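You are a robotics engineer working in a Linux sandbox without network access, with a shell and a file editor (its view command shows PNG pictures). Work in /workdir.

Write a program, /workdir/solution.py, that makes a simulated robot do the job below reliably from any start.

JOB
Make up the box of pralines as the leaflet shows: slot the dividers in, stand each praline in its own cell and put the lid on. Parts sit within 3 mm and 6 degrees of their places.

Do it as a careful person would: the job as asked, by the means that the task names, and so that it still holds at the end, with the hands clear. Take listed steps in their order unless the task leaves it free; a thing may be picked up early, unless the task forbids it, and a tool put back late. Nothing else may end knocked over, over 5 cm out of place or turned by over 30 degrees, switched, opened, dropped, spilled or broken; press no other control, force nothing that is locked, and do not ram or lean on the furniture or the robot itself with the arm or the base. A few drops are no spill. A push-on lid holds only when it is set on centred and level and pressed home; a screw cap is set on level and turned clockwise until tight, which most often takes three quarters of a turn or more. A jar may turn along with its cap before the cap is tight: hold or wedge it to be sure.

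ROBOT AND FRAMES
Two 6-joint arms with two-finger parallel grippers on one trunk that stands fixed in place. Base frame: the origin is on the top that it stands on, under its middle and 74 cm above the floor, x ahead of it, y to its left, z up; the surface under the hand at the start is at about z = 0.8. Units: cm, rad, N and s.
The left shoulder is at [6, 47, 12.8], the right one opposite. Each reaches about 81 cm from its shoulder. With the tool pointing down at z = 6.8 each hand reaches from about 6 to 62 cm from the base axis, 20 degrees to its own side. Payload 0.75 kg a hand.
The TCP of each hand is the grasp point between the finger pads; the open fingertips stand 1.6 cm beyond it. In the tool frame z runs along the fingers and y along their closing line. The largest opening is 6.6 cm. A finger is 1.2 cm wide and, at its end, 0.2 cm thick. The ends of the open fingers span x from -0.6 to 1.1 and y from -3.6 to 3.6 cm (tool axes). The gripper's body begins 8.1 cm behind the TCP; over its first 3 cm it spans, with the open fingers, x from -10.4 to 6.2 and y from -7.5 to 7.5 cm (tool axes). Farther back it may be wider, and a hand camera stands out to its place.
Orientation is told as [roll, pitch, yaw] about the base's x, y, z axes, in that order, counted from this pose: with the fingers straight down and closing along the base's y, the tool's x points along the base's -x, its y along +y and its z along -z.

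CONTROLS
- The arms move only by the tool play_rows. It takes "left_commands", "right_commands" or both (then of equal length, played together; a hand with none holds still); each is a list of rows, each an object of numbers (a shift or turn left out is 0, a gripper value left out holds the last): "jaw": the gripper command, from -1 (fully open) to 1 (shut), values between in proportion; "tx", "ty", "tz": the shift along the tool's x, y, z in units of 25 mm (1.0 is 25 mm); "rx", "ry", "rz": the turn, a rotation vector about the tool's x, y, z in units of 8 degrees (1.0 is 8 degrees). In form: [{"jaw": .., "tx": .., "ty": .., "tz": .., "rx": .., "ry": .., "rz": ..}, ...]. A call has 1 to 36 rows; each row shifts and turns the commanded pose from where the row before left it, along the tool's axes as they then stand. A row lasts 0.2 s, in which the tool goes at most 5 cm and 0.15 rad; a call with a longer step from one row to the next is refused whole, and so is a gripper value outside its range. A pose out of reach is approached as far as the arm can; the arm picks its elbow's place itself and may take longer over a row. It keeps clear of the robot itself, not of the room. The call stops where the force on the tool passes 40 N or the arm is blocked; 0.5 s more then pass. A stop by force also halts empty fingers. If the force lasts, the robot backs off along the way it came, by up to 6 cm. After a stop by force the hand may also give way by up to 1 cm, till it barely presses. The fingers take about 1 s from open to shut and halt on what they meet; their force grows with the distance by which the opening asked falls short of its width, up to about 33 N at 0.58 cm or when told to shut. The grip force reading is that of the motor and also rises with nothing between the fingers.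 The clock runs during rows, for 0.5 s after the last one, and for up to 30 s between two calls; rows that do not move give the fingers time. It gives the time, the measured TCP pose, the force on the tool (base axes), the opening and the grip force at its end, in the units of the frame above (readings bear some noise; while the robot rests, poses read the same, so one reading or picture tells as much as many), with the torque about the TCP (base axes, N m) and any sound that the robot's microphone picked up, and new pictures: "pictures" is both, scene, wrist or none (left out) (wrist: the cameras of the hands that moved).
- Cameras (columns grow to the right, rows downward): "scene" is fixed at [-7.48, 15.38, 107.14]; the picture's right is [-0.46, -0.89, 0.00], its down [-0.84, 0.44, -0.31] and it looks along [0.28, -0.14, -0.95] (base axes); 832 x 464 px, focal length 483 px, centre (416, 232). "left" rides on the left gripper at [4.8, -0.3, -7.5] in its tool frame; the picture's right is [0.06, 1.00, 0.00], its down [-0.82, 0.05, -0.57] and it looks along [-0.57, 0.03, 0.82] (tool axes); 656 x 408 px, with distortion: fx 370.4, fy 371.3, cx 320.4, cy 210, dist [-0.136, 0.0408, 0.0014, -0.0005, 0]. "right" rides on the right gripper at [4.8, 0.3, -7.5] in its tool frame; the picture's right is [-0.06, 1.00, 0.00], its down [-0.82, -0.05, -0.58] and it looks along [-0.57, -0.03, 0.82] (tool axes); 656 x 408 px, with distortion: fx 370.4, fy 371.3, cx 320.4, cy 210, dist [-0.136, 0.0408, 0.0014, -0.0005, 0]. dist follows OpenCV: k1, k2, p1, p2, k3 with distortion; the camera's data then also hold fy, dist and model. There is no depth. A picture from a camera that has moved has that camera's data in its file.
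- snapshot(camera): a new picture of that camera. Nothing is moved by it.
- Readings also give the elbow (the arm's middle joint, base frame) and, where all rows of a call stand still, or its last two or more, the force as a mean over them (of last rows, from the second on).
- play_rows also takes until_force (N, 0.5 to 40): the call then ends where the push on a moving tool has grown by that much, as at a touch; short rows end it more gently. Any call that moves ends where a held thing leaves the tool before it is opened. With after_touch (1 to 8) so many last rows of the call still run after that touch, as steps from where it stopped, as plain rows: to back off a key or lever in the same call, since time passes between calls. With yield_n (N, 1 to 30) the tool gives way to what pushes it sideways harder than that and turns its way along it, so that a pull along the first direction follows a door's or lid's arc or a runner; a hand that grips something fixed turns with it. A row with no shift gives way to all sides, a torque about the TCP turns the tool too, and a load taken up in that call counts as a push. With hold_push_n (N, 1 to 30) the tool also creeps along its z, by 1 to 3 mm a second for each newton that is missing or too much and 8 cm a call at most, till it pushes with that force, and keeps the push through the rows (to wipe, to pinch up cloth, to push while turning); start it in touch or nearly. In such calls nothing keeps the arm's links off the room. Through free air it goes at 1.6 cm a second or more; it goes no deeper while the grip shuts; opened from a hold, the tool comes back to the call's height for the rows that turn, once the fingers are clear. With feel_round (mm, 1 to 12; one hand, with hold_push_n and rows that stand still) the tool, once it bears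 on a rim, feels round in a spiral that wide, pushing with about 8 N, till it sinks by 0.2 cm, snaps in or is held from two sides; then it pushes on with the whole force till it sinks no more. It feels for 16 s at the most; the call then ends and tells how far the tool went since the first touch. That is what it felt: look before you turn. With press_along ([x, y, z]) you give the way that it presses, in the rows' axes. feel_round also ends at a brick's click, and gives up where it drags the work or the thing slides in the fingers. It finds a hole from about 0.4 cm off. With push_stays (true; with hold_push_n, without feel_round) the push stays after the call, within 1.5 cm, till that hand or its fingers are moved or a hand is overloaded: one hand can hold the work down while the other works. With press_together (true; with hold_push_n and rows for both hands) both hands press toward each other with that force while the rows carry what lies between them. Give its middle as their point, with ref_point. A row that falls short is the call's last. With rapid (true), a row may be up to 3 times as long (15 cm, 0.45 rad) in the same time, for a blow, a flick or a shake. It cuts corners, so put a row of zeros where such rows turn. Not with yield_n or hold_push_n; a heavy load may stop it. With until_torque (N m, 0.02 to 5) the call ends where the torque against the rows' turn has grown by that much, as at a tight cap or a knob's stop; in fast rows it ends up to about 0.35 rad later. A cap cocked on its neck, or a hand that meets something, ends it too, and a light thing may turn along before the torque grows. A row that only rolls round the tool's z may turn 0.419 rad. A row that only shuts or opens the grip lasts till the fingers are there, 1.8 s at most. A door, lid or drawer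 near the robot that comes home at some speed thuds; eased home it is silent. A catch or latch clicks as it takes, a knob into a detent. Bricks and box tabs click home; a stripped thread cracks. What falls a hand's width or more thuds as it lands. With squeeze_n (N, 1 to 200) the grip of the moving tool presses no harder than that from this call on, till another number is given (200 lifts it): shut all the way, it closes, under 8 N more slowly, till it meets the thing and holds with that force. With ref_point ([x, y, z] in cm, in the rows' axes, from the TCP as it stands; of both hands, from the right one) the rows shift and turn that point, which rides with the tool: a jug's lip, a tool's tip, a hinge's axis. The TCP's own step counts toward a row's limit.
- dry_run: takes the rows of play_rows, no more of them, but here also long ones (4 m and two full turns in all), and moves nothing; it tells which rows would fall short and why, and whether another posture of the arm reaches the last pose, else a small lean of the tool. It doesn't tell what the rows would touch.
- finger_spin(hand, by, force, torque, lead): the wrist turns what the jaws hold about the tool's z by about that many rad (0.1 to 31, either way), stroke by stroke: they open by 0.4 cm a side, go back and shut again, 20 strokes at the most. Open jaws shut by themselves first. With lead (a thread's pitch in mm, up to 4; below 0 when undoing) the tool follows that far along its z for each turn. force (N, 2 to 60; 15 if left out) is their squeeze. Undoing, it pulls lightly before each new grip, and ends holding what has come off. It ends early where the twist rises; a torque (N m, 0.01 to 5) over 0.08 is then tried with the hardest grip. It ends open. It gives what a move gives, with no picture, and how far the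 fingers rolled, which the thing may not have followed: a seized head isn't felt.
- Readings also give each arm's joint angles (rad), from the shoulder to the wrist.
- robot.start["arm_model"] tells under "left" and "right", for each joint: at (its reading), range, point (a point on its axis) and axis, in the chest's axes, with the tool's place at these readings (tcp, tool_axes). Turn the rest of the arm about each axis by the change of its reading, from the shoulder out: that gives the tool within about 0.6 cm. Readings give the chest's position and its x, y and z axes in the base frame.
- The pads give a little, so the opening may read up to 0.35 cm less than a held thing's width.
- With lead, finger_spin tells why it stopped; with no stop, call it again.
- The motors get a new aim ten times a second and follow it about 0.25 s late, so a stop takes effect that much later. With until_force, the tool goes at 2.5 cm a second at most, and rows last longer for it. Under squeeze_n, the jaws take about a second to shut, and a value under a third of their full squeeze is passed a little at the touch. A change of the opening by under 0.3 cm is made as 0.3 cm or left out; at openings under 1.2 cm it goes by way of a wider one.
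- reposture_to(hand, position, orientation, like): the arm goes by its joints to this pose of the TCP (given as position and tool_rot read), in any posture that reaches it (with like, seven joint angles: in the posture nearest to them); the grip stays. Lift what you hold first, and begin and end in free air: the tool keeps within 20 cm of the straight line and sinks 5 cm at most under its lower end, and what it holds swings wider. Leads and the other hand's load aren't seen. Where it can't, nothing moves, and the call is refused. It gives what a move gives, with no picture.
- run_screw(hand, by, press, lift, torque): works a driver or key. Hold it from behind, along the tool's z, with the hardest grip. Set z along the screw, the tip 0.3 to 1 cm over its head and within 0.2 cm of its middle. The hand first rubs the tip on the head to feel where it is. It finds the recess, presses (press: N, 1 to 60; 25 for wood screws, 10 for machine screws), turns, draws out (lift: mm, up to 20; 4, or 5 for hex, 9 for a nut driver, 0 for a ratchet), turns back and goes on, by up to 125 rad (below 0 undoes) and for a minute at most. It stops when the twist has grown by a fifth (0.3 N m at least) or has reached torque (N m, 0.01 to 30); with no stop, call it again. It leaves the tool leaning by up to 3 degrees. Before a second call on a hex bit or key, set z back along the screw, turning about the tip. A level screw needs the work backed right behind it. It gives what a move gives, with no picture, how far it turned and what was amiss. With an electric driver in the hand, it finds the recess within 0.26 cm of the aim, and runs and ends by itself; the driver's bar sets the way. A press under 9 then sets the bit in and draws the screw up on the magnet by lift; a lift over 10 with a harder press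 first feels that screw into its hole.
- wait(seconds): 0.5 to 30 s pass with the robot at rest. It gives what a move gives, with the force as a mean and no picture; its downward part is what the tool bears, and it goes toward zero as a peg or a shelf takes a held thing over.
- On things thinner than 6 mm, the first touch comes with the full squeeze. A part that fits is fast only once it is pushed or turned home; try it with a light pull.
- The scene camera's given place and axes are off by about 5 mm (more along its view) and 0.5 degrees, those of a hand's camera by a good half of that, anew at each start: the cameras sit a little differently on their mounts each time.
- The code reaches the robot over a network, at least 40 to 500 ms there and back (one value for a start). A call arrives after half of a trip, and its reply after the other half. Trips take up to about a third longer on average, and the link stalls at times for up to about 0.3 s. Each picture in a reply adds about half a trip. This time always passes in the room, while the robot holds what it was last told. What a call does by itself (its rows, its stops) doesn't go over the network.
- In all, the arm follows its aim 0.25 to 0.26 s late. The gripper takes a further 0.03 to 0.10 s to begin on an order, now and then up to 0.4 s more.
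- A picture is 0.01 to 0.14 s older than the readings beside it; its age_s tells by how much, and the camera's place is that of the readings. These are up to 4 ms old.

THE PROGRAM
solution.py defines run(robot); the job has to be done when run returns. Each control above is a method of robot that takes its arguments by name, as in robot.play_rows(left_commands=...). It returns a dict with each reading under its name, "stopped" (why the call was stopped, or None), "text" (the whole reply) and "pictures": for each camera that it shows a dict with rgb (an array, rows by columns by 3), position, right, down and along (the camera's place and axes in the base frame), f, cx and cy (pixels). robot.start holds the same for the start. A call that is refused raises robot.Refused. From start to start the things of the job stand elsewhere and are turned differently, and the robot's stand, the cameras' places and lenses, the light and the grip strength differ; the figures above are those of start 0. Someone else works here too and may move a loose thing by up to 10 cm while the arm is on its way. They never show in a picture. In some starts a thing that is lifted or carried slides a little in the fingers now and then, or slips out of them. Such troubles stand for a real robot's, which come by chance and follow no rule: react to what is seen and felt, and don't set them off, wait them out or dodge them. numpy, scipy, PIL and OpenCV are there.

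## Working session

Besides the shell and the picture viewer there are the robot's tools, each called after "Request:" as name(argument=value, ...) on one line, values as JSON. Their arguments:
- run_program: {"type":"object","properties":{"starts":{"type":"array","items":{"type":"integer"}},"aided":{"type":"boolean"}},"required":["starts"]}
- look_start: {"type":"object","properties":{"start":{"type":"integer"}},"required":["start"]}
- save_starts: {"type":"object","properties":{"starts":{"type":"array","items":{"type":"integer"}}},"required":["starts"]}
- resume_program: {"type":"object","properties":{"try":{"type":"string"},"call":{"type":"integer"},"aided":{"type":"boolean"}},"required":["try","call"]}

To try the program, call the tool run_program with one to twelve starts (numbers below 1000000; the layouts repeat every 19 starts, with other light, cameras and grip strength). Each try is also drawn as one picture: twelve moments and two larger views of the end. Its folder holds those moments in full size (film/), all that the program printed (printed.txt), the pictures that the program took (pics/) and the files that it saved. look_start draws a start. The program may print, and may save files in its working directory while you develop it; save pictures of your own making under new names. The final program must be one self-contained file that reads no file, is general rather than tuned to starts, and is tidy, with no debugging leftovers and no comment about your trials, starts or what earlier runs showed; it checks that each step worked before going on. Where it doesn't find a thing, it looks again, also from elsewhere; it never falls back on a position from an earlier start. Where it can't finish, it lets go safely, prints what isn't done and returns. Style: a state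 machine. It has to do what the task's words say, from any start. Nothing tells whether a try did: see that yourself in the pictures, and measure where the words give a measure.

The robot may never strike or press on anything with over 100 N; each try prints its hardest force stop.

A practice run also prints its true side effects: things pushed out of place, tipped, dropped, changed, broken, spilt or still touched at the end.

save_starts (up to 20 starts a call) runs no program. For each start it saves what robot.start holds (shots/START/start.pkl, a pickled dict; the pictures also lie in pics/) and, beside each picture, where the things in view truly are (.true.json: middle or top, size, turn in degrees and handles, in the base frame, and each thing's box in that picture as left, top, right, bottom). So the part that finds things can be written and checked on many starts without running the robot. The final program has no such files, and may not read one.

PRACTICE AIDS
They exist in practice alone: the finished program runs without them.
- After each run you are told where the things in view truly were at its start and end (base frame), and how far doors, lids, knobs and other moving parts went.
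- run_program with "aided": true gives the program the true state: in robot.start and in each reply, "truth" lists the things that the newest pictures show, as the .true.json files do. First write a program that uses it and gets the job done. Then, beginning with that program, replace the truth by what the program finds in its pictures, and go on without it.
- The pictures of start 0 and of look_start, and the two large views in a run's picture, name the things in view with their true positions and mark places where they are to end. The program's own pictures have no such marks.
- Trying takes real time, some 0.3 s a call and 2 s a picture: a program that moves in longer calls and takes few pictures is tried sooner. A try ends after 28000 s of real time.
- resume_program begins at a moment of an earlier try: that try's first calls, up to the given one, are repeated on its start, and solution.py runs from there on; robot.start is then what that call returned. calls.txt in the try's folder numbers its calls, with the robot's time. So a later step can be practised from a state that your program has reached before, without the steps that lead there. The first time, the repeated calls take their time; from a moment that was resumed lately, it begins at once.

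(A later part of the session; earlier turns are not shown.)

```bash
cd /workdir && cat src/10_geometry.py src/15_debug.py src/20_picture.py src/30_shapes.py
```

```text
"""Make up a box of pralines: slot the dividers in, fill the cells and put the lid on.

Lengths are in cm and angles in rad. A pose is a 4 x 4 matrix in the base frame.
"""
from dataclasses import dataclass
from itertools import product

import cv2
import numpy as np
from scipy.ndimage import map_coordinates
from scipy.optimize import least_squares
from scipy.spatial.transform import Rotation


class Setback(Exception):
    """A step did not work. The job goes on from the given state, or else tries the same one again."""

    def __init__(self, reason, state=None):
        super().__init__(reason)
        self.state = state


# ---------------------------------------------------------------- geometry

UP = np.array([0.0, 0.0, 1.0])
POINTING_DOWN = np.diag([-1.0, 1.0, -1.0, 1.0])


def shift(x=0.0, y=0.0, z=0.0):
    pose = np.eye(4)
    pose[:3, 3] = x, y, z
    return pose


def turn(x=0.0, y=0.0, z=0.0):
    """The pose that turns by a rotation vector."""
    pose = np.eye(4)
    pose[:3, :3] = cv2.Rodrigues(np.array([x, y, z], float))[0]
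    return pose


def to_pose(vector):
    return shift(*vector[:3]) @ turn(*vector[3:])


def to_vector(pose):
    return np.r_[pose[:3, 3], Rotation.from_matrix(pose[:3, :3]).as_rotvec()]


def invert(pose):
    inverse = np.eye(4)
    inverse[:3, :3] = pose[:3, :3].T
    inverse[:3, 3] = -pose[:3, 3] @ pose[:3, :3]
    return inverse


def apply(pose, points):
    return np.asarray(points, float) @ pose[:3, :3].T + pose[:3, 3]


def difference(goal, pose):
    """The shift and turn, in base axes, that lead from pose to goal."""
    return np.r_[goal[:3, 3] - pose[:3, 3], Rotation.from_matrix(goal[:3, :3] @ pose[:3, :3].T).as_rotvec()]


def nudge(pose, change):
    """The pose shifted, and turned about its own origin, in base axes."""
    moved = turn(*change[3:]) @ pose
    moved[:3, 3] = pose[:3, 3] + change[:3]
    return moved


def on_table(x, y, yaw):
    return shift(x, y) @ turn(z=yaw)


def tool_at(place, yaw=0.0, lean=0.0):
    """A tool pose that points down; a lean swings its fingers the way that its camera looks."""
    return shift(*place) @ turn(z=yaw) @ turn(y=-lean) @ POINTING_DOWN


def bearing(vector):
    return np.arctan2(vector[1], vector[0])


def wrap(angle, period=2 * np.pi):
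    return (angle + period / 2) % period - period / 2


def unit(vectors):
    return vectors / (np.linalg.norm(vectors, axis=-1, keepdims=True) + 1e-12)


def lattice(*spans):
    """All points of a grid about the origin, from a half width and a step for each axis."""
    return np.array(list(product(*(step * np.arange(-round(half / step), round(half / step) + 1) for half, step in spans))))


def distance(a, b):
    """The distance between two places as seen from above."""
    return float(np.hypot(a[0] - b[0], a[1] - b[1]))
import pickle, time
np.set_printoptions(suppress=True, linewidth=200, precision=2)
LOG = []
LAGS = []
STATE = dict(tag="", truth=None, extra={})
def note(*a):
    print(*[round(x, 2) if isinstance(x, float) else x for x in a], flush=True)
def record(picture):
    a = picture.arm
    picture.index = len(LOG)
    LOG.append(dict(tag=STATE["tag"], cam=a.name if a else "scene", data={k: v for k, v in picture.data.items() if k != "rgb"},
                    sum=int(picture.data["rgb"].sum()), joints=picture.joints, opening=picture.opening, truth=STATE["truth"],
                    errors=a.joint_errors.copy() if a else None, mount=a.mount.copy() if a else None, extra=dict(STATE["extra"])))
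class Spy:
    def __init__(s, robot):
        s.robot = robot; s.start = robot.start; s.Refused = robot.Refused; s.calls = 0; s.clock = 0
    def __getattr__(s, name):
        def call(**k):
            r = getattr(s.robot, name)(**k); s.calls += 1
            if r.get("truth"): STATE["truth"] = r["truth"]
            s.clock = r.get("clock", s.clock)
            return r
        return call
    def save(s):
        pickle.dump(({k: v for k, v in s.start.items() if k != "pictures"}, LOG), open("log.pkl", "wb")); pickle.dump(LAGS, open("lags.pkl", "wb"))
def mm(v): return np.asarray(v) * np.repeat([10, 57.3], 3)
# ---------------------------------------------------------------- pictures

FINGER_OUTLINE = np.array([(-0.38, 0, 1.55), (-0.38, 0.03, 1.2), (-2.9, 0.74, -5.8), (-2.9, 6.5, -5.8),
                           (1.75, 6.5, -3.6), (1.75, 2.4, -3.5), (0.85, 0.35, 1.3), (0.8, 0, 1.6)])
FINGER_EDGES = np.array([[(-0.380, 0.030, 1.2), (-1.899, 0.456, -3.0)],
                         [(1.485, 1.813, -2.16), (0.807, 0.343, 1.2)],
                         [(0.28, -0.006, 1.558), (-0.28, -0.004, 1.533)]])

MAP_STEP = 0.25
MAP = np.stack(np.meshgrid(np.arange(-10, 70, MAP_STEP), np.arange(-66, 66, MAP_STEP), 0, indexing="ij"), -1)[:, :, 0]


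def sample(channel, pixels):
    where = [pixels[..., 1].ravel(), pixels[..., 0].ravel()]
    return map_coordinates(channel, where, order=1, mode="nearest").reshape(pixels.shape[:-1])


class Picture:
    """A picture with its lens and, for a hand camera, the state of its arm."""

    def __init__(self, data, arm=None):
        self.rgb = cv2.GaussianBlur(data["rgb"].astype(np.float32), (0, 0), 0.7)
        self.tones = np.sqrt(self.rgb + 5)
        self.size = np.array(self.rgb.shape[1::-1])
        self.focal = np.array([data["f"], data.get("fy", data["f"])])
        self.centre = np.array([data["cx"], data["cy"]]) - 0.5
        self.distortion = np.array(data.get("dist", np.zeros(5)), float)
        self.given_pose = shift(*data["position"])
        self.given_pose[:3, :3] = Rotation.from_matrix(np.c_[data["right"], data["down"], data["along"]]).as_matrix()
        self.arm = arm
        self.data = data  #D
        self.joints = arm.joints.copy() if arm else None
        self.opening = arm.opening if arm else None
        self.clear = self.clear_view()

    @property
    def pose(self):
        """Where the camera stood, by the newest calibration."""
        if self.arm is None:
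            return self.given_pose
        return self.arm.chain.pose(self.joints + self.arm.joint_errors) @ self.arm.mount

    def project(self, points):
        """Pixels of points given in the camera's frame."""
        x, y = np.moveaxis(np.clip(points[..., :2] / np.maximum(points[..., 2:], 0.1), -1.4, 1.4), -1, 0)
        k1, k2, p1, p2, k3 = self.distortion
        r = x * x + y * y
        gain = 1 + r * (k1 + r * (k2 + r * k3))
        bent = [x * gain + 2 * p1 * x * y + p2 * (r + 2 * x * x), y * gain + p1 * (r + 2 * y * y) + 2 * p2 * x * y]
        return np.stack(bent, -1) * self.focal + self.centre

    def rays(self, pixels):
        """Rays through pixels, in the camera's frame."""
        pixels = np.asarray(pixels, float)
        rays = np.concatenate([(pixels - self.centre) / self.focal, np.ones(pixels.shape[:-1] + (1,))], -1)
        for _ in range(6):
            rays[..., :2] += (pixels - self.project(rays)) / self.focal
        return rays

    def pixels(self, places):
        return self.project(apply(invert(self.pose), places))

    def places(self, pixels, height):
        """Where the rays through pixels meet a level plane."""
        pose = self.pose
        rays = self.rays(pixels) @ pose[:3, :3].T
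        return pose[:3, 3] + rays * ((height - pose[2, 3]) / np.minimum(rays[..., 2:], -0.05))

    def from_above(self, height):
        """The picture drawn on the map of the table at a height, and where it shows that."""
        pixels = self.pixels(MAP + height * UP).astype(np.float32)
        return cv2.remap(self.rgb, pixels, None, cv2.INTER_LINEAR), cv2.remap(self.clear, pixels, None, cv2.INTER_LINEAR) > 0.5

    def edge_normals(self, points, directions):
        pixels = self.project(points)
        along = unit(self.project(points + 0.01 * directions) - pixels)
        return pixels, np.c_[-along[:, 1], along[:, 0]]

    def clear_view(self):
        """A mask that is 1 wherever neither the fingers nor the picture's border are near."""
        mask = np.zeros(self.rgb.shape[:2], np.uint8)
        mask[2:-2, 2:-2] = 1
        if self.arm:
            outline = np.linspace(FINGER_OUTLINE, np.roll(FINGER_OUTLINE, -1, 0), 10, axis=1).reshape(-1, 3)
            for side in (1, -1):
                finger = (outline + [0, self.opening / 2, 0]) * [1, side, 1]
                cv2.fillPoly(mask, [self.project(apply(invert(self.arm.mount), finger)).round().astype(np.int32)], 0)
        return cv2.erode(mask, np.ones((7, 7), np.uint8)).astype(np.float32)


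def seek_edges(channel, pixels, normals, reach):
    """Find the nearest strong rise of a channel along each normal; give its pixel and a weight."""
    steps = np.arange(-reach - 1, reach + 1.01, 0.5)
    profile = sample(channel, pixels[:, None] + steps[None, :, None] * normals[:, None])
    rise, steps = profile[:, 2:] - profile[:, :-2], steps[1:-1]
    peaks = np.zeros(rise.shape, bool)
    peaks[:, 1:-1] = (rise[:, 1:-1] >= rise[:, 2:]) & (rise[:, 1:-1] > rise[:, :-2])
    merit = peaks * np.sqrt(np.maximum(rise, 0)) * np.exp(-0.5 * (steps / reach) ** 2)
    best, rows = np.clip(merit.argmax(1), 1, len(steps) - 2), np.arange(len(pixels))
    before, peak, after = (rise[rows, best + k] for k in (-1, 0, 1))
    offset = steps[best] + 0.5 * np.clip(0.5 * (before - after) / np.minimum(before - 2 * peak + after, -1e-6), -1, 1)
    weights = np.where((merit.max(1) > 0) & (peak > 3), np.minimum(peak / 12, 1), 0)
    return pixels + offset[:, None] * normals, weights


@dataclass
class Fit:
    """A thing's pose in the camera's frame, and how well its edges agree with the picture."""
    pose: np.ndarray
    information: np.ndarray
    agreeing: int
    share: float


def match_edges(picture, channel, edges, pose, slides, turns):
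    """The pose, among slides and turns in the thing's own frame, at which its edges best match the picture."""
    points, directions = edges
    if len(points) < 6:
        return pose
    soft = cv2.GaussianBlur(channel, (0, 0), 1.2)
    slopes = np.dstack([cv2.Sobel(soft, cv2.CV_32F, 1, 0), cv2.Sobel(soft, cv2.CV_32F, 0, 1)])
    slopes *= (picture.clear / (np.linalg.norm(slopes, axis=2) + 25))[..., None]
    slides, trials = slides @ pose[:3, :3].T, []
    for trial in (pose @ turned for turned in turns):
        seen = apply(trial, points)
        normals = picture.edge_normals(seen, directions @ trial[:3, :3].T)[1]
        pixels = np.clip(picture.project((seen + slides[:, None]).astype(np.float32)).round().astype(int), 0, picture.size - 1)
        match = (slopes[pixels[..., 1], pixels[..., 0]] * normals).sum((1, 2))
        trials.append((match.max(), shift(*slides[match.argmax()]) @ trial))
    return max(trials, key=lambda trial: trial[0])[1]


def fit_edges(picture, channel, edges_at, pose, leeway, reaches):
    """Move a pose, within its leeway along and about its own axes, until the edges lie on the picture's.

    edges_at(pose) gives points on the edges and directions that have the brighter side on their right.
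    """
    start, prior = pose, np.diag(np.asarray(leeway, float) ** -2)
    for count, reach in enumerate(np.repeat(reaches, 2)):
        if count % 4 == 0:
            points, directions = edges_at(pose)
            if len(points) < 6:
                return Fit(start, prior, 0, 0.0)
        pixels, normals = picture.edge_normals(apply(pose, points), directions @ pose[:3, :3].T)
        found, strength = seek_edges(channel, pixels, normals, reach)
        for _ in range(3):
            seen = apply(pose, points)
            pixels = picture.project(seen)
            slope = 1e4 * ((picture.project(seen + 1e-4 * pose[:3, :3].T[:, None]) - pixels) * normals).sum(2).T
            jacobian = np.c_[slope, np.cross(points, slope)]
            misses = ((found - pixels) * normals).sum(1)
            weights = strength / (1 + (misses / (0.2 * reach)) ** 2)
            information = jacobian.T @ (jacobian * weights[:, None]) + prior
            pull = jacobian.T @ (weights * misses) - prior @ to_vector(invert(start) @ pose)
            pose = pose @ to_pose(np.linalg.solve(information, pull))
    agree = (strength > 0) & (np.abs(misses) < 1)
    return Fit(pose, information, int(agree.sum()), float(agree.mean()))


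def fit_mount(pictures, mount):
    """Find where the camera truly sits on the hand from the outlines of the fingers."""
    points = np.concatenate([np.linspace(*edge, count) for edge, count in zip(FINGER_EDGES, (24, 18, 6))])
    directions = np.repeat(FINGER_EDGES[:, 1] - FINGER_EDGES[:, 0], (24, 18, 6), 0)
    directions = np.r_[directions, directions * [-1, 1, -1]]
    outlines = [np.concatenate([(points + [0, p.opening / 2, 0]) * [1, side, 1] for side in (1, -1)]) for p in pictures]
    greys = [p.rgb.mean(2) for p in pictures]
    shifts = np.array(list(product(np.arange(-0.9, 0.91, 0.1), repeat=3)))
    contrast = np.zeros(len(shifts))
    for picture, outline, grey in list(zip(pictures, outlines, greys))[:2]:
        soft = np.log(cv2.GaussianBlur(grey, (0, 0), 2) + 10)
        normals = picture.edge_normals(apply(invert(mount), outline), directions @ mount[:3, :3])[1]
        pixels = picture.project(apply(invert(mount), outline - shifts[:, None]))
        contrast += (sample(soft, pixels + 3 * normals) - sample(soft, pixels - 3 * normals)).mean(1)
    change = np.r_[shifts[contrast.argmax()], 0, 0, 0]
    for reach in (10, 6, 4, 3, 2):
        view, targets = invert(nudge(mount, change)), []
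        for picture, outline, grey in zip(pictures, outlines, greys):
            pixels, normals = picture.edge_normals(apply(view, outline), directions @ view[:3, :3].T)
            found, weights = seek_edges(grey, pixels, normals, reach)
            targets.append((found, normals * (weights * ((pixels > 3) & (pixels < picture.size - 4)).all(1))[:, None]))

        def misses(change):
            view = invert(nudge(mount, change))
            rows = [((found - picture.project(apply(view, outline))) * normals).sum(1)
                    for picture, outline, (found, normals) in zip(pictures, outlines, targets)]
            return np.concatenate(rows + [change / np.repeat([0.6, 0.005], 3)])

        change = least_squares(misses, change, loss="cauchy", f_scale=0.2 * reach, x_scale="jac",
                               jac=lambda c: numeric_jacobian(misses, c), max_nfev=8).x
    return nudge(mount, change)


def numeric_jacobian(function, values, step=1e-4):
    base = function(values)
    return np.stack([(function(values + step * e) - base) / step for e in np.eye(len(values))], 1)
# ---------------------------------------------------------------- box, rack and dividers

PITCH = 4.0
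FLOOR, RIM = 1.2, 2.98
DIVIDER_HEIGHT = 1.8
RACK_FLOOR = 0.8


@dataclass(eq=False)
class Divider:
    """A divider: the pose of the middle of its lower edge in the rack and in the box, y along it."""
    long: bool
    in_rack: np.ndarray
    in_box: np.ndarray

    @property
    def half_length(self):
        return 8.2 if self.long else 6.2

    @property
    def show_height(self):
        """How high over the floor of the box its ends show best to the watching hand."""
        return 3.3 if self.long else 9.0


DIVIDERS = [Divider(True, shift(-5.6, 0, RACK_FLOOR), shift(2, 0, FLOOR)),
            Divider(True, shift(-2.8, 0, RACK_FLOOR), shift(-2, 0, FLOOR))]
DIVIDERS += [Divider(False, shift(2.8 * k, 0, RACK_FLOOR), shift(0, PITCH * (k - 1), FLOOR) @ turn(z=np.pi / 2))
             for k in range(3)]


class Shape:
    """A thing built of convex prisms, each with a tone from 0 (dark) to 1 (bright); nan is unknown."""
    backdrop = np.nan
    mix = (1.0, 0.0, -0.9)  # the blend of red, green and blue in which the tones show

    def __init__(self):
        self.planes, self.tones, self.edges = [], [], []

    def plate(self, pose, outline, thickness, tone, top=None, tracked=True):
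        """Add a plate with an outline in the y and z of a pose, between two values of its x."""
        near, far = (apply(pose, [(x, y, z) for y, z in outline]) for x in thickness)
        following = np.roll(near, -1, 0)
        faces = np.array([near[:3], far[:3], *zip(near, following, far)])
        normals = unit(np.cross(faces[:, 1] - faces[:, 0], faces[:, 2] - faces[:, 0]))
        normals *= np.sign((normals * (faces[:, 0] - (near + far).mean(0) / 2)).sum(1))[:, None]
        planes, tones = np.tile([0, 0, 1, 1e6], (8, 1)), np.full(8, float(tone))
        planes[:len(faces)] = np.c_[normals, (normals * faces[:, 0]).sum(1)]
        if top is not None:
            tones[planes[:, 2] > 0.9] = top
        self.planes.append(planes)
        self.tones.append(tones)
        if tracked:
            self.edges += [*zip(near, following), *zip(far, np.roll(far, -1, 0)), *zip(near, far)]

    def block(self, pose, xs, ys, zs, tone, **options):
        self.plate(pose, [(ys[0], zs[0]), (ys[1], zs[0]), (ys[1], zs[1]), (ys[0], zs[1])], xs, tone, **options)

    def comb(self, pose, teeth, half_length, height, thickness, tone, **options):
        """Add a row of plates parted by slots with flared mouths."""
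        slot = np.array([(0.157, 0), (0.157, height - 0.41), (0.27, height)])
        end = np.array([(half_length, 0), (half_length, height)])
        for k in range(teeth):
            left = slot + [(k - teeth / 2) * PITCH, 0] if k else end * [-1, 1]
            right = slot * [-1, 1] + [(k + 1 - teeth / 2) * PITCH, 0] if k < teeth - 1 else end
            self.plate(pose, np.r_[left[::-1], right], thickness, tone, **options)

    def divider(self, divider, pose, tone):
        faces, length = (-0.105, 0.105), divider.half_length
        if divider.long:
            self.comb(pose, 4, length, DIVIDER_HEIGHT, faces, tone, top=1.0)
            self.block(pose, faces, (-5, 5), (0, DIVIDER_HEIGHT / 2), tone, tracked=False)
        else:
            self.comb(pose @ shift(z=DIVIDER_HEIGHT) @ turn(y=np.pi), 3, length, DIVIDER_HEIGHT, faces, tone, top=1.0)
            self.block(pose, faces, (-3, 3), (DIVIDER_HEIGHT / 2, DIVIDER_HEIGHT), tone, top=1.0, tracked=False)

    def hand(self, tool):
        """Add a shut hand, which only hides things."""
        self.plate(tool, [(-3.4, -5), (3.4, -5), (0.4, 1.7), (-0.4, 1.7)], (-0.9, 1.2), np.nan, tracked=False)

    def trace(self, origin, rays):
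        """The depth and the tone of what each ray meets first."""
        planes = np.array(self.planes, np.float32)
        rates = (rays.astype(np.float32) @ planes[..., :3].reshape(-1, 3).T).reshape(len(rays), len(planes), 8)
        rates[np.abs(rates) < 1e-9] = 1e-9
        depths = (planes[..., 3] - planes[..., :3] @ origin.astype(np.float32)) / rates
        entries = np.where(rates < 0, depths, -1e9)
        entry = entries.max(2)
        entry[(entry > np.where(rates > 0, depths, 1e9).min(2)) | (entry < 0)] = np.inf
        rows, first = np.arange(len(rays)), entry.argmin(1)
        tones = np.array(self.tones)[first, entries[rows, first].argmax(1)]
        return entry[rows, first], np.where(np.isfinite(entry[rows, first]), tones, self.backdrop)

    def visible_edges(self, picture, pose, spacing=0.35):
        """Points on the edges that show with a clear step in tone, the brighter side on their right."""
        points, directions = [], []
        for a, b in self.edges:
            count = max(1, int(np.linalg.norm(b - a) / spacing))
            points.append(a + (b - a) * (np.arange(count)[:, None] + 0.5) / count)
            directions.append(np.tile(b - a, (count, 1)))
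        points, directions = np.concatenate(points), unit(np.concatenate(directions))
        seen, camera = apply(pose, points), invert(pose)
        pixels, normals = picture.edge_normals(seen, directions @ pose[:3, :3].T)
        keep = np.flatnonzero((seen[:, 2] > 1) & (sample(picture.clear, pixels) > 0.5))

        def beside(offset):
            return self.trace(camera[:3, 3], picture.rays(pixels[keep] + offset * normals[keep]) @ camera[:3, :3].T)

        (left_depth, left), (right_depth, right) = beside(-0.15), beside(0.15)
        shows = (np.abs(np.minimum(left_depth, right_depth) - seen[keep, 2]) < 0.12) & (np.abs(right - left) > 0.27)
        keep, left, right = keep[shows], left[shows], right[shows]
        wide = (np.abs(beside(-1.8)[1] - left) < 0.27) & (np.abs(beside(1.8)[1] - right) < 0.27)
        return points[keep[wide]], directions[keep[wide]] * np.sign(right - left)[wide, None]

    def channel(self, picture):
        return picture.rgb @ np.float32(self.mix)

    def fit(self, picture, pose, leeway=(3.0, 0.15), reaches=(8, 6, 4, 3, 2, 2)):
        return fit_edges(picture, self.channel(picture), lambda at: self.visible_edges(picture, at),
                         pose, np.repeat(leeway, 3), reaches)

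    def search(self, picture, pose, span):
        """The best fit within span of a pose; on a poor one, the search goes on at other heights."""
        step, fits = 2.5 * pose[2, 3] / picture.focal[0], []
        turns = [turn(z=yaw) for yaw, in lattice((0.016 * span, 0.016 * span))]
        for rise in np.array([0, 0.3, -0.3, 0.6, -0.6, 0.9, -0.9]) * span:
            start = shift(*(rise * unit(-pose[:3, 3]))) @ pose
            start = match_edges(picture, self.channel(picture), self.visible_edges(picture, start, 0.6), start,
                                lattice((span, step), (span, step), (0, 1)), turns)
            fits.append(self.fit(picture, start))
            if fits[-1].share > 0.87:
                break
        return max(fits, key=lambda fit: fit.share * (fit.agreeing > 40))


class BoxShape(Shape):
    """The blue box with its slotted gold lining, its long side along y."""
    backdrop = 0.4

    def __init__(self, dividers=(), pralines=()):
        super().__init__()
        height = RIM - FLOOR
        for quarter in range(4):
            pose = turn(z=quarter * np.pi / 2) @ shift(z=FLOOR)
            inner, half, teeth = (7.96, 5.96, 3) if quarter % 2 else (5.96, 7.96, 4)
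            self.comb(pose, teeth, half, height, (inner, inner + 0.32), 1.0)
            self.block(pose, (inner + 0.32, inner + 0.55), (-half - 0.55, half + 0.55), (0, height - 0.1), 0.0, tracked=False)
            self.block(pose, (inner + 1.14, inner + 2.3), (-0.7 * half, 0.7 * half), (-0.4, -0.05), np.nan, tracked=False)
        self.block(np.eye(4), (-7.05, 7.05), (-9.04, 9.04), (0.8, FLOOR), 0.0)
        self.block(np.eye(4), (-8.6, 8.6), (-10.6, 10.6), (0, 0.8), 0.7, tracked=False)
        for divider in dividers:
            self.divider(divider, divider.in_box, 0.8)
        for middle in pralines:
            self.block(shift(*middle), (-1.4, 1.4), (-1.4, 1.4), (-1.15, 1.15), np.nan, tracked=False)


class RackShape(Shape):
    """The wooden rack with the dividers that stand in it."""
    backdrop = 0.0
    mix = (0.3, 1.0, -0.8)

    def __init__(self, dividers):
        super().__init__()
        for divider in dividers:
            self.divider(divider, divider.in_rack, 0.55)
        self.block(np.eye(4), (-6.9, 6.9), (-4.5, 4.5), (0, RACK_FLOOR), 0.3, tracked=False)
        for side in (-1, 1):
            self.block(shift(y=4 * side), (-6.9, 6.9), (-0.5, 0.5), (RACK_FLOOR, 1.5), 0.4, tracked=False)


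def fit_divider(picture, box, placed, divider, pose, tool, spans):
    """Fit a held divider in its own plane; the box is given in the camera's frame and all else in the box's."""
    def edges_at(seen):
        there, scene = invert(box) @ seen, BoxShape(placed)
        scene.edges = []
        scene.divider(divider, there, 0.8)
        scene.hand(tool)
        points, directions = scene.visible_edges(picture, box, 0.12)
        return apply(invert(there), points), directions @ there[:3, :3]

    gold, seen = BoxShape().channel(picture), box @ pose
    leeway, reaches = (0.02, 0.3, 1, 0.2, 0.005, 0.002), (4, 3, 2, 2)
    fit = fit_edges(picture, gold, edges_at, seen, leeway, reaches)
    for span in spans:
        if fit.share < 0.88:
            start = match_edges(picture, gold, edges_at(seen), seen, lattice((0, 1), (span, 0.1), (span, 0.1)),
                                [turn(x=pitch) for pitch, in lattice((0.2 * span, 0.02))])
            fit = max(fit, fit_edges(picture, gold, edges_at, start, leeway, reaches), key=lambda fit: fit.share)
    fit.pose = invert(box) @ fit.pose
    return fit


def blobs_on_table(picture, mask, height, areas):
    """Middle, yaw of the short side and area of each patch of a mask whose size on the table fits."""
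    mask = cv2.morphologyEx((mask * picture.clear).astype(np.uint8), cv2.MORPH_OPEN, np.ones((3, 3), np.uint8))
    mask = cv2.morphologyEx(mask, cv2.MORPH_CLOSE, np.ones((7, 7), np.uint8))
    found = []
    for contour in cv2.findContours(mask, cv2.RETR_EXTERNAL, cv2.CHAIN_APPROX_SIMPLE)[0]:
        if cv2.contourArea(contour) > 400:
            outline = picture.places(contour[:, 0], height)[:, :2].astype(np.float32)
            middle, sides, angle = cv2.minAreaRect(outline)
            area = cv2.contourArea(outline)
            if areas[0] < area < areas[1] and max(sides) < 26:
                found.append((*middle, wrap(np.radians(angle) + (sides[0] > sides[1]) * np.pi / 2, np.pi), area))
    return found


def blue_patches(picture):
    red, green, blue = np.moveaxis(picture.rgb, 2, 0)
    return blobs_on_table(picture, (blue > 1.25 * red + 4) & (blue > 1.08 * green + 2), FLOOR, (60, 340))


def wooden_patches(picture):
    red, green, blue = np.moveaxis(picture.rgb, 2, 0)
    return blobs_on_table(picture, (red > 1.12 * green) & (red > 1.7 * blue + 5) & (green > blue), 1.5, (70, 260))
```

```bash
cd /workdir && cat src/35_pralines.py src/40_arm.py
```

```text
# ---------------------------------------------------------------- pralines

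SLAB = 1.4  # the height of the marble slab
UPRIGHT = 0.12  # the largest tilt that counts as standing


class Body:
    """A convex body from a profile of (radius, height, whether that ring shows as a line), its origin half way up.

    lines are further edges that show from above. Steps in tone under faint count for little.
    """

    def __init__(self, sides, profile, faint, lines=()):
        radii, heights, marked = np.array(profile, float).T
        self.round, self.radius, self.height, self.faint = sides > 4, radii.max(), heights.max(), faint
        angles = 2 * np.pi * (np.arange(sides) + 0.5) / sides
        ring = np.c_[np.cos(angles), np.sin(angles), np.zeros(sides)] / np.cos(np.pi / sides)
        corners = radii[:, None, None] * ring + (heights - self.height / 2)[:, None, None] * UP
        around, upward = np.roll(corners, -1, 1) - corners, np.diff(corners, axis=0)
        walls = unit(np.cross(around[:-1], upward))
        faces = np.concatenate([np.tile(-UP, (1, sides, 1)), walls, np.tile(UP, (1, sides, 1))])
        edges = [(corners[i, j], around[i, j], faces[i, j], faces[i + 1, j], marked[i]) for i, j in np.ndindex(around.shape[:2])]
        edges += [(corners[i, j], upward[i, j], walls[i, j], walls[i, j - 1], 0) for i, j in np.ndindex(upward.shape[:2])]
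        edges += [(start, end - start, UP, UP, 1) for start, end in np.array(lines)]
        pieces = []
        for start, along, *rest in edges:
            count = max(1, round(np.linalg.norm(along) / 0.25))
            pieces += [(start + along * (k + 0.5) / count, along / count, *rest) for k in range(count)]
        self.points, self.steps, self.one_face, self.other_face, self.marked = map(np.array, zip(*pieces))
        self.corners = corners.reshape(-1, 3)

    def rest_height(self, pose):
        """How high the middle is over the lowest point."""
        return -(self.corners @ pose[2, :3]).min()

    def visible(self, poses, eye):
        """For many poses: the indices of the pose and of each piece of edge that shows from a place."""
        eyes = np.einsum("nij,ni->nj", poses[:, :3, :3], eye - poses[:, :3, 3])
        one, other = (eyes @ face.T > (face * self.points).sum(1) for face in (self.one_face, self.other_face))
        return np.nonzero((one != other) | (one & (self.marked > 0)))


@dataclass(eq=False)
class Kind:
    """A kind of loose thing. It stands out by contrast or more in the blend mix of log red, green and blue,
    and colours bounds its log ratios of red to green and of green to blue."""
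    name: str
    body: Body
    grip_height: float
    mix: tuple
    contrast: float
    colours: tuple
    least_merit: float = 2.5
    squeeze: float = 2.5

    @property
    def seat_height(self):
        """How high its middle is when it is in its place."""
        return FLOOR + self.body.height / 2 + LID_HEIGHT * (self is LID)

    def has_colour(self, logs):
        ratios, (low, high) = -np.diff(logs, axis=-1), np.transpose(self.colours)
        return ((ratios > low) & (ratios < high)).all(-1)


DARK = Kind("dark praline", Body(32, [(1.39, 0, 1), (1.38, 1.25, 0), (1.18, 1.79, 0), (0.92, 2.09, 1), (0.73, 2.18, 1),
                                      (0.46, 2.27, 0)], 0.3), 1.05, (1, -1.7, 0), 0.3, ((0.08, 0.95), (-0.25, 0.7)))
CHERRY = Kind("cherry praline", Body(32, [(1.0, 0, 1), (1.35, 0.63, 0), (1.38, 1.35, 0), (0.98, 2.1, 0), (0.25, 2.46, 0)], 0.7),
              1.1, (1, -1, 0), 0.6, ((1.1, 4), (-0.6, 0.4)), 1.3)
PISTACHIO = Kind("pistachio praline", Body(32, [(1.17, 0, 1), (1.38, 0.27, 0), (1.38, 1.96, 1), (1.09, 2.25, 1)], 0.2),
                 1.4, (-1, 2, -1), 0.2, ((-0.4, 0), (0.5, 1.6)))
LAYERED = Kind("layered praline", Body(4, [(1.17, 0, 1), (1.17, 0.85, 1), (1.17, 1.43, 1), (1.17, 2.28, 1)], 0.25),
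               1.3, (0.3, 1, -1.02), 0.05, ((0, 0.3), (0.13, 0.52)))
PRALINES = [DARK, CHERRY, PISTACHIO, LAYERED]  # in the leaflet's order
ROUND = PRALINES[:3]
PATTERN = {(PITCH * (1 - row), PITCH * (1.5 - column)): kind
           for row, kinds in enumerate([(CHERRY, LAYERED, PISTACHIO, DARK),
                                        (CHERRY, DARK, DARK, CHERRY),
                                        (DARK, PISTACHIO, LAYERED, CHERRY)]) for column, kind in enumerate(kinds)}

LID_HEIGHT = 3.0
RIBBON = [[(2.2 * end, side, -1.135), (9 * end, side, -1.135)] for end in (1, -1) for side in (0.39, -0.39)]
RIBBON += [[(9 * end, -0.39, -1.135), (9 * end, 0.39, -1.135)] for end in (1, -1)]
LID = Kind("lid", Body(24, [(1.08, 0, 0), (1.52, 0.72, 0), (1.58, 1.3, 0), (1.43, 1.75, 0), (1.02, 2.27, 0)], 0.5, RIBBON),
           0.55, (0.5, 0.5, -1), 0.25, ((0.05, 0.7), (0.55, 2)), 4.0, 9.0)


@dataclass(eq=False)
class Thing:
    """A praline, or the lid by its bow, with the pose of its middle and how sure the sighting is."""
    kind: Kind
    pose: np.ndarray
    merit: float = 0.0
    ray: np.ndarray = None

    @property
    def place(self):
        return self.pose[:3, 3]

    def guesses(self):
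        """The places along the ray on which it was seen at which it could stand."""
        levels = np.array([LID_HEIGHT] if self.kind is LID else [0, SLAB]) + self.kind.body.height / 2
        return [self.place + self.ray * (level - self.place[2]) / min(self.ray[2], -0.2) for level in levels]


def spot_blobs(picture, kinds, height):
    """The things that show as blobs of about 3 cm in their kind's colour, as if they were at a height."""
    rgb, seen = picture.from_above(height)
    logs = np.log(rgb + 4)
    middles = cv2.GaussianBlur(logs, (0, 0), 0.45 / MAP_STEP)
    seen = cv2.erode(seen.astype(np.uint8), np.ones((3, 3), np.uint8)) > 0
    ring = [np.round(2.4 / MAP_STEP * np.array([np.cos(a), np.sin(a)])).astype(int) for a in np.arange(10) * np.pi / 5]
    blobs = []
    for kind in kinds:
        outer = np.where(seen, middles @ np.float32(kind.mix), 99)
        inner = np.where(seen, cv2.GaussianBlur(logs @ np.float32(kind.mix), (0, 0), 0.75 / MAP_STEP), np.float32(-99))
        for peak in np.argwhere((inner == cv2.dilate(inner, np.ones((9, 9), np.uint8))) & seen & kind.has_colour(middles)):
            around = np.sort(outer[tuple(np.clip(peak + ring, 0, np.array(seen.shape) - 1).T)])
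            strength = (inner[tuple(peak)] - around[-4]) / kind.contrast
            if strength > 1:
                place = MAP[tuple(peak)] + height * UP
                blobs.append(Thing(kind, shift(*place), strength, unit(place - picture.pose[:3, 3])))
    return blobs


def colour_steps(picture, pixels, normals, reach, faint):
    """The offset of the nearest clear step in colour along each normal, and how clear it is (0 to 1)."""
    steps = np.arange(-reach - 2, reach + 2.1, dtype=np.float32)
    where = pixels.astype(np.float32)[:, None] + steps[:, None] * normals.astype(np.float32)[:, None]
    profile = np.concatenate([cv2.remap(picture.tones, part, None, cv2.INTER_LINEAR, borderMode=cv2.BORDER_REPLICATE)
                              for part in np.array_split(where, len(where) // 30000 + 1)])
    change = profile[:, 2:] - profile[:, :-2]
    rise = np.sqrt(np.einsum("nsc,nsc->ns", change, change))
    before, peak, after = rise[:, :-2], rise[:, 1:-1], rise[:, 2:]
    clarity = (peak >= after) * (peak > before) * np.maximum(peak - 0.35 * faint, 0) / (peak + 0.7 * faint)
    best = np.arange(len(pixels)), (clarity * np.exp(-0.5 * (steps[2:-2] / reach) ** 2)).argmax(1)
    vertex = 0.5 * (before[best] - after[best]) / np.minimum(before[best] - 2 * peak[best] + after[best], -1e-6)
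    return steps[2:-2][best[1]] + np.clip(vertex, -0.5, 0.5), clarity[best]


def by_trial(trials, parts):
    """Rows of values sorted into one line for each trial, filled up with zeros."""
    tables = []
    for trial, part in zip(trials, parts):
        column = np.arange(len(trial)) - np.searchsorted(trial, trial)
        tables.append(np.zeros((trial[-1] + 1, column.max() + 1) + part.shape[1:]))
        tables[-1][trial, column] = part
    return np.concatenate(tables, 1)


def fit_body(pictures, body, poses, leeway, reaches=(8, 8, 6, 4, 3, 2)):
    """Fit many trial poses at once, each within a leeway along and about the base's axes; give poses and scores."""
    poses, count = np.array(poses), len(pictures)
    prior = np.diag(np.r_[leeway, np.full(3 * count, 0.07)] ** -2)
    moved = np.zeros((len(poses), len(prior)))
    for reach in reaches:
        trials, views = [], []
        for k, picture in enumerate(pictures):
            camera, own = picture.pose, slice(6 + 3 * k, 9 + 3 * k)
            trial, piece = body.visible(poses, camera[:3, 3])
            arms, steps = (np.einsum("nij,nj->ni", poses[trial, :3, :3], part[piece]) for part in (body.points, body.steps))
            rays = arms + poses[trial, :3, 3] + moved[trial, own] - camera[:3, 3]
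            seen = rays @ camera[:3, :3]
            pixels, normals = picture.edge_normals(seen, steps @ camera[:3, :3])
            across = np.cross(unit(rays), steps)
            jacobian = np.zeros((len(trial), len(prior)))
            jacobian[:, :3] = jacobian[:, own] = unit(across) * picture.focal[0] / seen[:, 2:]
            jacobian[:, 3:6] = np.cross(arms, jacobian[:, :3])
            length = np.linalg.norm(across, axis=1) * sample(picture.clear, pixels)
            trials.append(trial)
            views.append((jacobian, length, *colour_steps(picture, pixels, normals, reach, body.faint)))
        jacobian, length, misses, clarity = (by_trial(trials, parts) for parts in zip(*views))
        left = misses
        for _ in range(2):
            weighted = (jacobian * (4 * length * clarity / (1 + (left / (0.35 * reach)) ** 2))[..., None]).swapaxes(1, 2)
            change = np.linalg.solve(weighted @ jacobian + prior, weighted @ misses[..., None] - (moved @ prior)[..., None])
            left = misses - (jacobian @ change)[..., 0]
        moved += change[..., 0]
        poses[:, :3, :3] = Rotation.from_rotvec(change[:, 3:6, 0]).as_matrix() @ poses[:, :3, :3]
        poses[:, :3, 3] += change[:, :3, 0]
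    return poses, (length * (clarity * np.exp(-0.5 * (left / 0.9) ** 2) - 0.3)).sum(1) / count


def tilt_of(pose):
    return np.arccos(np.clip(pose[..., 2, 2], -1, 1))


def attitudes(kind):
    """Turns that cover the ways in which a kind may lie; every twelfth is enough for a rough search."""
    if kind is LID:
        turns = [(yaw, 0) for yaw in np.arange(0, np.pi, np.pi / 36)]
    elif kind.body.round:
        turns = [(2.4 * k, np.arccos(1 - k / 60)) for k in range(121)]
    else:
        turns = [(yaw, tilt) for tilt in (0, np.pi / 2) for yaw in np.arange(0, np.pi / 2 + tilt, np.pi / 22)]
    return np.array([turn(z=yaw) @ turn(y=tilt) for yaw, tilt in turns])


def stood_up(pose):
    return shift(*pose[:3, 3]) @ turn(z=bearing(pose[:3, 0] + pose[:3, 2]))


def search_body(pictures, kind, places):
    """The thing of a kind that lies near one of some places; in doubt it stands upright."""
    body, turns, leeway = kind.body, attitudes(kind), (1, 1, 0.25, 0.06, 0.06, 0.1)
    rough = turns[::12] if body.round and kind is not LID else turns[::2]
    starts = [shift(*(place + offset)) @ rough for place in places for offset in lattice((0.45, 0.45), (0.45, 0.45), (0, 1))]
    poses, scores = fit_body(pictures, body, np.concatenate(starts), leeway)
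    poses = np.r_[poses[np.argsort(-scores)[:10]], shift(*poses[scores.argmax(), :3, 3]) @ turns]
    poses, scores = fit_body(pictures, body, poses, leeway)
    best = poses[np.argsort(-scores)[:5]]
    upright, free = (refine_body(pictures, kind, group, (1, 1, 0.2, lean, lean, 0.1))
                     for group, lean in (([stood_up(pose) for pose in best], 0.002), (best, 0.06)))
    STATE["rival"] = upright.merit, free.merit, np.degrees(tilt_of(free.pose))  #D
    return free if free.merit > 1.08 * upright.merit + 0.3 and tilt_of(free.pose) > UPRIGHT else upright


def refine_body(pictures, kind, poses, leeway, span=0.15):
    """The best fit from a few poses, each tried with shifts of up to span along the axes in which it is free."""
    shifts = [shift(*offset) for offset in lattice(*((span * (free > 0.2), 0.15) for free in leeway[:3]))]
    poses, scores = fit_body(pictures, kind.body, [step @ pose for pose in poses for step in shifts], leeway, (6, 5, 4, 3, 2))
    return Thing(kind, poses[scores.argmax()], scores.max())
# ---------------------------------------------------------------- arms

MOVING_JOINTS = [0, 1, 3, 4, 5, 6]
FRICTION = np.array([2.7, 11, 5, 3, 3, 2.5]) / 1000  # how far each joint trails its command
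SAG = np.array([0, 15, 5, 0, 0, 0]) / 1000  # how far its load draws it off
WIDEST = 6.6
ROW_UNITS = np.repeat([2.5, np.radians(8)], 3)


class Chain:
    """The kinematics of one arm."""

    def __init__(self, model, chest):
        self.home = np.array(model["at"])[MOVING_JOINTS]
        self.limits = np.array(model["range"])[MOVING_JOINTS]
        self.points = np.array(model["point"])[MOVING_JOINTS] + chest
        self.axes = unit(np.array(model["axis"])[MOVING_JOINTS])
        self.tool = shift(*(chest + model["tcp"]))
        self.tool[:3, :3] = Rotation.from_matrix(np.array(model["tool_axes"]).T).as_matrix()
        self.shoulder = self.points[1]
        self.wrist = apply(invert(self.tool), self.points[4])
        self.upper_arm, self.forearm = np.linalg.norm(np.diff(self.points[[1, 2, 4]], axis=0), axis=1)

    def links(self, joints):
        """How each link has moved from where it was at the start."""
        links = [np.eye(4)]
        for point, axis, angle in zip(self.points, self.axes, joints - self.home):
            link = turn(*(axis * angle))
            link[:3, 3] = point - link[:3, :3] @ point
            links.append(links[-1] @ link)
        return np.array(links[1:])

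    def pose(self, joints):
        return self.links(joints)[-1] @ self.tool

    def jacobian(self, joints):
        links = self.links(joints)
        axes = np.einsum("nij,nj->ni", links[:, :3, :3], self.axes)
        points = np.einsum("nij,nj->ni", links[:, :3, :3], self.points) + links[:, :3, 3]
        return np.r_[np.cross(axes, (links[-1] @ self.tool)[:3, 3] - points).T, axes.T]

    def solve(self, pose, joints):
        """The joint angles next to the given ones that put the tool at pose."""
        for _ in range(25):
            jacobian, error = self.jacobian(joints), difference(pose, self.pose(joints))
            step = np.linalg.solve(jacobian.T @ jacobian + 1e-5 * np.eye(6), jacobian.T @ error)
            joints = joints + step * 0.4 / max(0.4, np.abs(step).max())
            if np.abs(step).max() < 1e-4:
                break
        return joints

    def slack(self, pose):
        """How far the arm is from being stretched out with the tool at pose."""
        return self.upper_arm + self.forearm - np.linalg.norm(apply(pose, self.wrist) - self.shoulder)

    def reaches(self, pose, spare=0.8):
        """Whether a pose is well within the joints' ranges and away from a straight wrist."""
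        wrist = apply(pose, self.wrist) - self.shoulder
        length, outward = np.linalg.norm(wrist), unit(wrist * [1, 1, 0])
        if length > self.upper_arm + self.forearm - spare or wrist @ outward < 10:
            return False
        pitch = np.arcsin(wrist[2] / length) - np.arccos(
            (length ** 2 + self.forearm ** 2 - self.upper_arm ** 2) / (2 * length * self.forearm))
        forearm = np.cos(pitch) * outward + np.sin(pitch) * UP
        bend_axis = np.cross(forearm, pose[:3, 2])
        return (0.3 < np.arccos(forearm @ pose[:3, 2]) < 2.08 and bend_axis @ np.cross(UP, outward) > 0.15
                and unit(bend_axis) @ pose[:3, 1] > -0.9)

    def to_polar(self, pose):
        """A pose as radius, bearing and height about the shoulder, with the tool's lean and twist."""
        place = pose[:3, 3] - self.shoulder * [1, 1, 0]
        facing = turn(z=-bearing(place)) @ pose
        axis = np.cross(-UP, facing[:3, 2])
        lean = unit(axis) * np.arccos(np.clip(-facing[2, 2], -1, 1))
        twist = bearing(-(turn(*-lean) @ facing)[:3, 0])
        return np.array([np.hypot(*place[:2]), bearing(place), place[2], lean[0], lean[1], twist])

    def from_polar(self, polar):
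        radius, angle, height, lean_x, lean_y, twist = polar
        return (on_table(*self.shoulder[:2], angle) @ shift(radius, 0, height) @ turn(lean_x, lean_y)
                @ turn(z=twist) @ POINTING_DOWN)


class Arm:
    """One arm, moved by true poses: its joint errors and the lag from friction are made up for."""

    def __init__(self, robot, name):
        self.robot, self.name = robot, name
        self.side = 1 if name == "left" else -1
        self.chain = Chain(robot.start["arm_model"][name], np.array(robot.start["chest position"]))
        self.joint_errors = np.zeros(6)
        self.read(robot.start)
        self.command = self.joints
        self.ways = np.zeros(6)
        self.mount = to_pose(MOUNTS[name])
        self.room = None

    def read(self, reply):
        self.reading = shift(*reply[f"{self.name}_position"])
        self.reading[:3, :3] = Rotation.from_euler("xyz", reply[f"{self.name}_tool_rot"]).as_matrix()
        self.reading = self.reading @ POINTING_DOWN
        self.joints = self.chain.solve(self.reading, np.array(reply[f"{self.name}_joint angles"])[MOVING_JOINTS])
        self.opening = reply[f"{self.name}_opening"]
        self.grip_force = reply[f"{self.name}_grip_force"]
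        self.reply = reply  #D

    @property
    def pose(self):
        return self.chain.pose(self.joints + self.joint_errors)

    def play(self, rows, **options):
        for first in range(0, len(rows), 36):
            reply = self.robot.play_rows(**{f"{self.name}_commands": rows[first:first + 36]}, **options)
            self.read(reply)
            if reply["stopped"]:
                self.command = self.joints
                raise Setback(f"the {self.name} arm was stopped: {reply['stopped']}")

    def joints_for(self, pose):
        """The readings at which the tool is truly at a pose."""
        return self.chain.solve(pose, self.joints + self.joint_errors) - self.joint_errors

    def command_for(self, joints, ways):
        """The command under which the joints, moving in the given ways, come to these angles."""
        load = np.hypot(*(apply(self.chain.pose(joints), self.chain.wrist) - self.chain.shoulder)[:2]) / 42
        return joints - SAG * [0, load, 1, 1, 1, 1] + ways * FRICTION * [1, load, 1, 1, 1, 1]

    def follow(self, path, trust=0.7):
        """Go through joint angles, and put a share of what is missed at the end down to drift of the command."""
        rows, last, ways = [], self.joints, np.zeros(6)
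        for joints in path:
            change = joints - last
            moving = np.abs(change) > np.where(change * self.ways < 0, 0.001 + 0.35 * FRICTION, 0.0015)
            self.ways = np.where(moving, np.sign(change), self.ways)
            ways, last = np.where(moving, self.ways, ways), np.where(moving, joints, last)
            command = np.where(ways != 0, self.command_for(joints, ways), self.command)
            step = to_vector(invert(self.chain.pose(self.command)) @ self.chain.pose(command)) / ROW_UNITS
            pieces = int(max(np.linalg.norm(step[:3]) / 1.9, np.linalg.norm(step[3:]) / 1.0)) + 1
            rows += [dict(zip(("tx", "ty", "tz", "rx", "ry", "rz"), (step / pieces).tolist()))] * pieces
            self.command = command
        self.play(rows + [{}])
        if trust:
            LAGS.append((self.name, self.joints.copy(), ways, self.joints - path[-1], len(rows), STATE["tag"]))  #D
            self.command = np.clip(self.command + trust * np.abs(ways) * (self.joints - path[-1]),
                                   self.command_for(self.joints, -1.5), self.command_for(self.joints, 1.5))

    def move(self, *goals, speed=2.5, **options):
        """Go along straight lines through poses, at speed cm a row, easing into the last."""
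        path, pose, joints = [], self.pose, self.joints + self.joint_errors
        for goal in goals:
            change = difference(goal, pose)
            count = int(np.ceil(max(np.linalg.norm(change[:3]) / speed, np.linalg.norm(change[3:]) / 0.1, 1)))
            shares = np.arange(1, count + 1) / count
            if goal is goals[-1]:
                shares = np.r_[shares[:-1], 1 - 0.4 / count, 1 - 0.12 / count, 1]
            for share in shares:
                joints = self.chain.solve(self.within_reach(nudge(pose, share * change)), joints)
                path.append(joints - self.joint_errors)
            pose = goal
        self.follow(path, **options)

    def travel(self, goal, height, speed=3.5, **options):
        """Swing round the shoulder to a pose, no lower on the way than height."""
        start, end = (self.chain.to_polar(pose) for pose in (self.pose, goal))
        corners = [start.copy(), end.copy()]
        for corner in corners:
            corner[2] = max(corner[2], height)
        count = int(np.ceil(np.abs((corners[1] - corners[0]) / [3, 0.06, 3, 0.08, 0.08, 0.1]).max() * 3.5 / speed))
        poses = [self.chain.from_polar(polar) for polar in np.linspace(*corners, count + 1)]
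        if self.room:
            poses = [self.room.make_way(pose) for pose in poses]
        self.move(*poses[int(start[2] >= height):len(poses) - int(end[2] >= height)], goal, speed=speed * 1.3, **options)

    def approach(self, goal, tolerance=0.07, tries=5, origin=UP):
        """Come to a pose from a little way off, again and again, until the tool is close enough to it."""
        target = self.joints_for(goal)
        run_up = self.joints_for(self.within_reach(shift(*origin) @ goal)) - target
        run_up = np.where(run_up < 0, -1, 1) * np.maximum(np.abs(run_up), 0.008)
        for count in range(tries):
            self.follow([target + share * run_up for share in (1, 1, 1, 0.7, 0.45, 0.2, 0)], 1.4 / (2 + count))
            error = difference(goal, self.pose)
            if np.abs(error * [1, 1, 0.4, 4, 4, 8]).max() < tolerance * (1 + 0.15 * count):
                break
        note("  approach", count + 1, error * np.repeat([10, 57.3], 3))  #D
        self.check_arrival(goal, 0.8)

    def check_arrival(self, goal, tolerance):
        if np.linalg.norm(difference(goal, self.pose)[:3]) > tolerance:
            self.command = self.joints
            raise Setback(f"the {self.name} hand did not get to its place")

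    def viewpoint(self, target, gap, twist=0.0, lean=0.0):
        """A pose from which the camera looks at a place, twisted and leant from looking outward."""
        pose = tool_at((0, 0, 0), bearing(target - self.chain.shoulder) + twist, lean)
        camera = pose @ self.mount
        return self.within_reach(shift(*(target - camera[:3, 3] - gap * camera[:3, 2])) @ pose, 1.5)

    def within_reach(self, pose, spare=0.4):
        """The pose, drawn level towards the shoulder as far as needed."""
        inward = unit((self.chain.shoulder - apply(pose, self.chain.wrist)) * [1, 1, 0])
        for _ in range(5):
            pose = shift(*(inward * max(0.0, spare - self.chain.slack(pose)))) @ pose
        return pose

    def open_to(self, width):
        self.play([{"jaw": float(np.clip(1 - 2 * width / WIDEST, -1, 1))}])

    def squeeze(self, force):
        self.play([{"jaw": 1.0}], squeeze_n=force)

    def look(self):
        picture = Picture(self.robot.snapshot(camera=self.name)["pictures"][self.name], self)
        record(picture)  #D
        return picture


MOUNTS = {"left": np.array([4.625, -0.19, -7.629, -0.49, -0.462, 1.46]),
          "right": np.array([4.688, 0.236, -7.522, -0.469, -0.499, 1.574])}
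```

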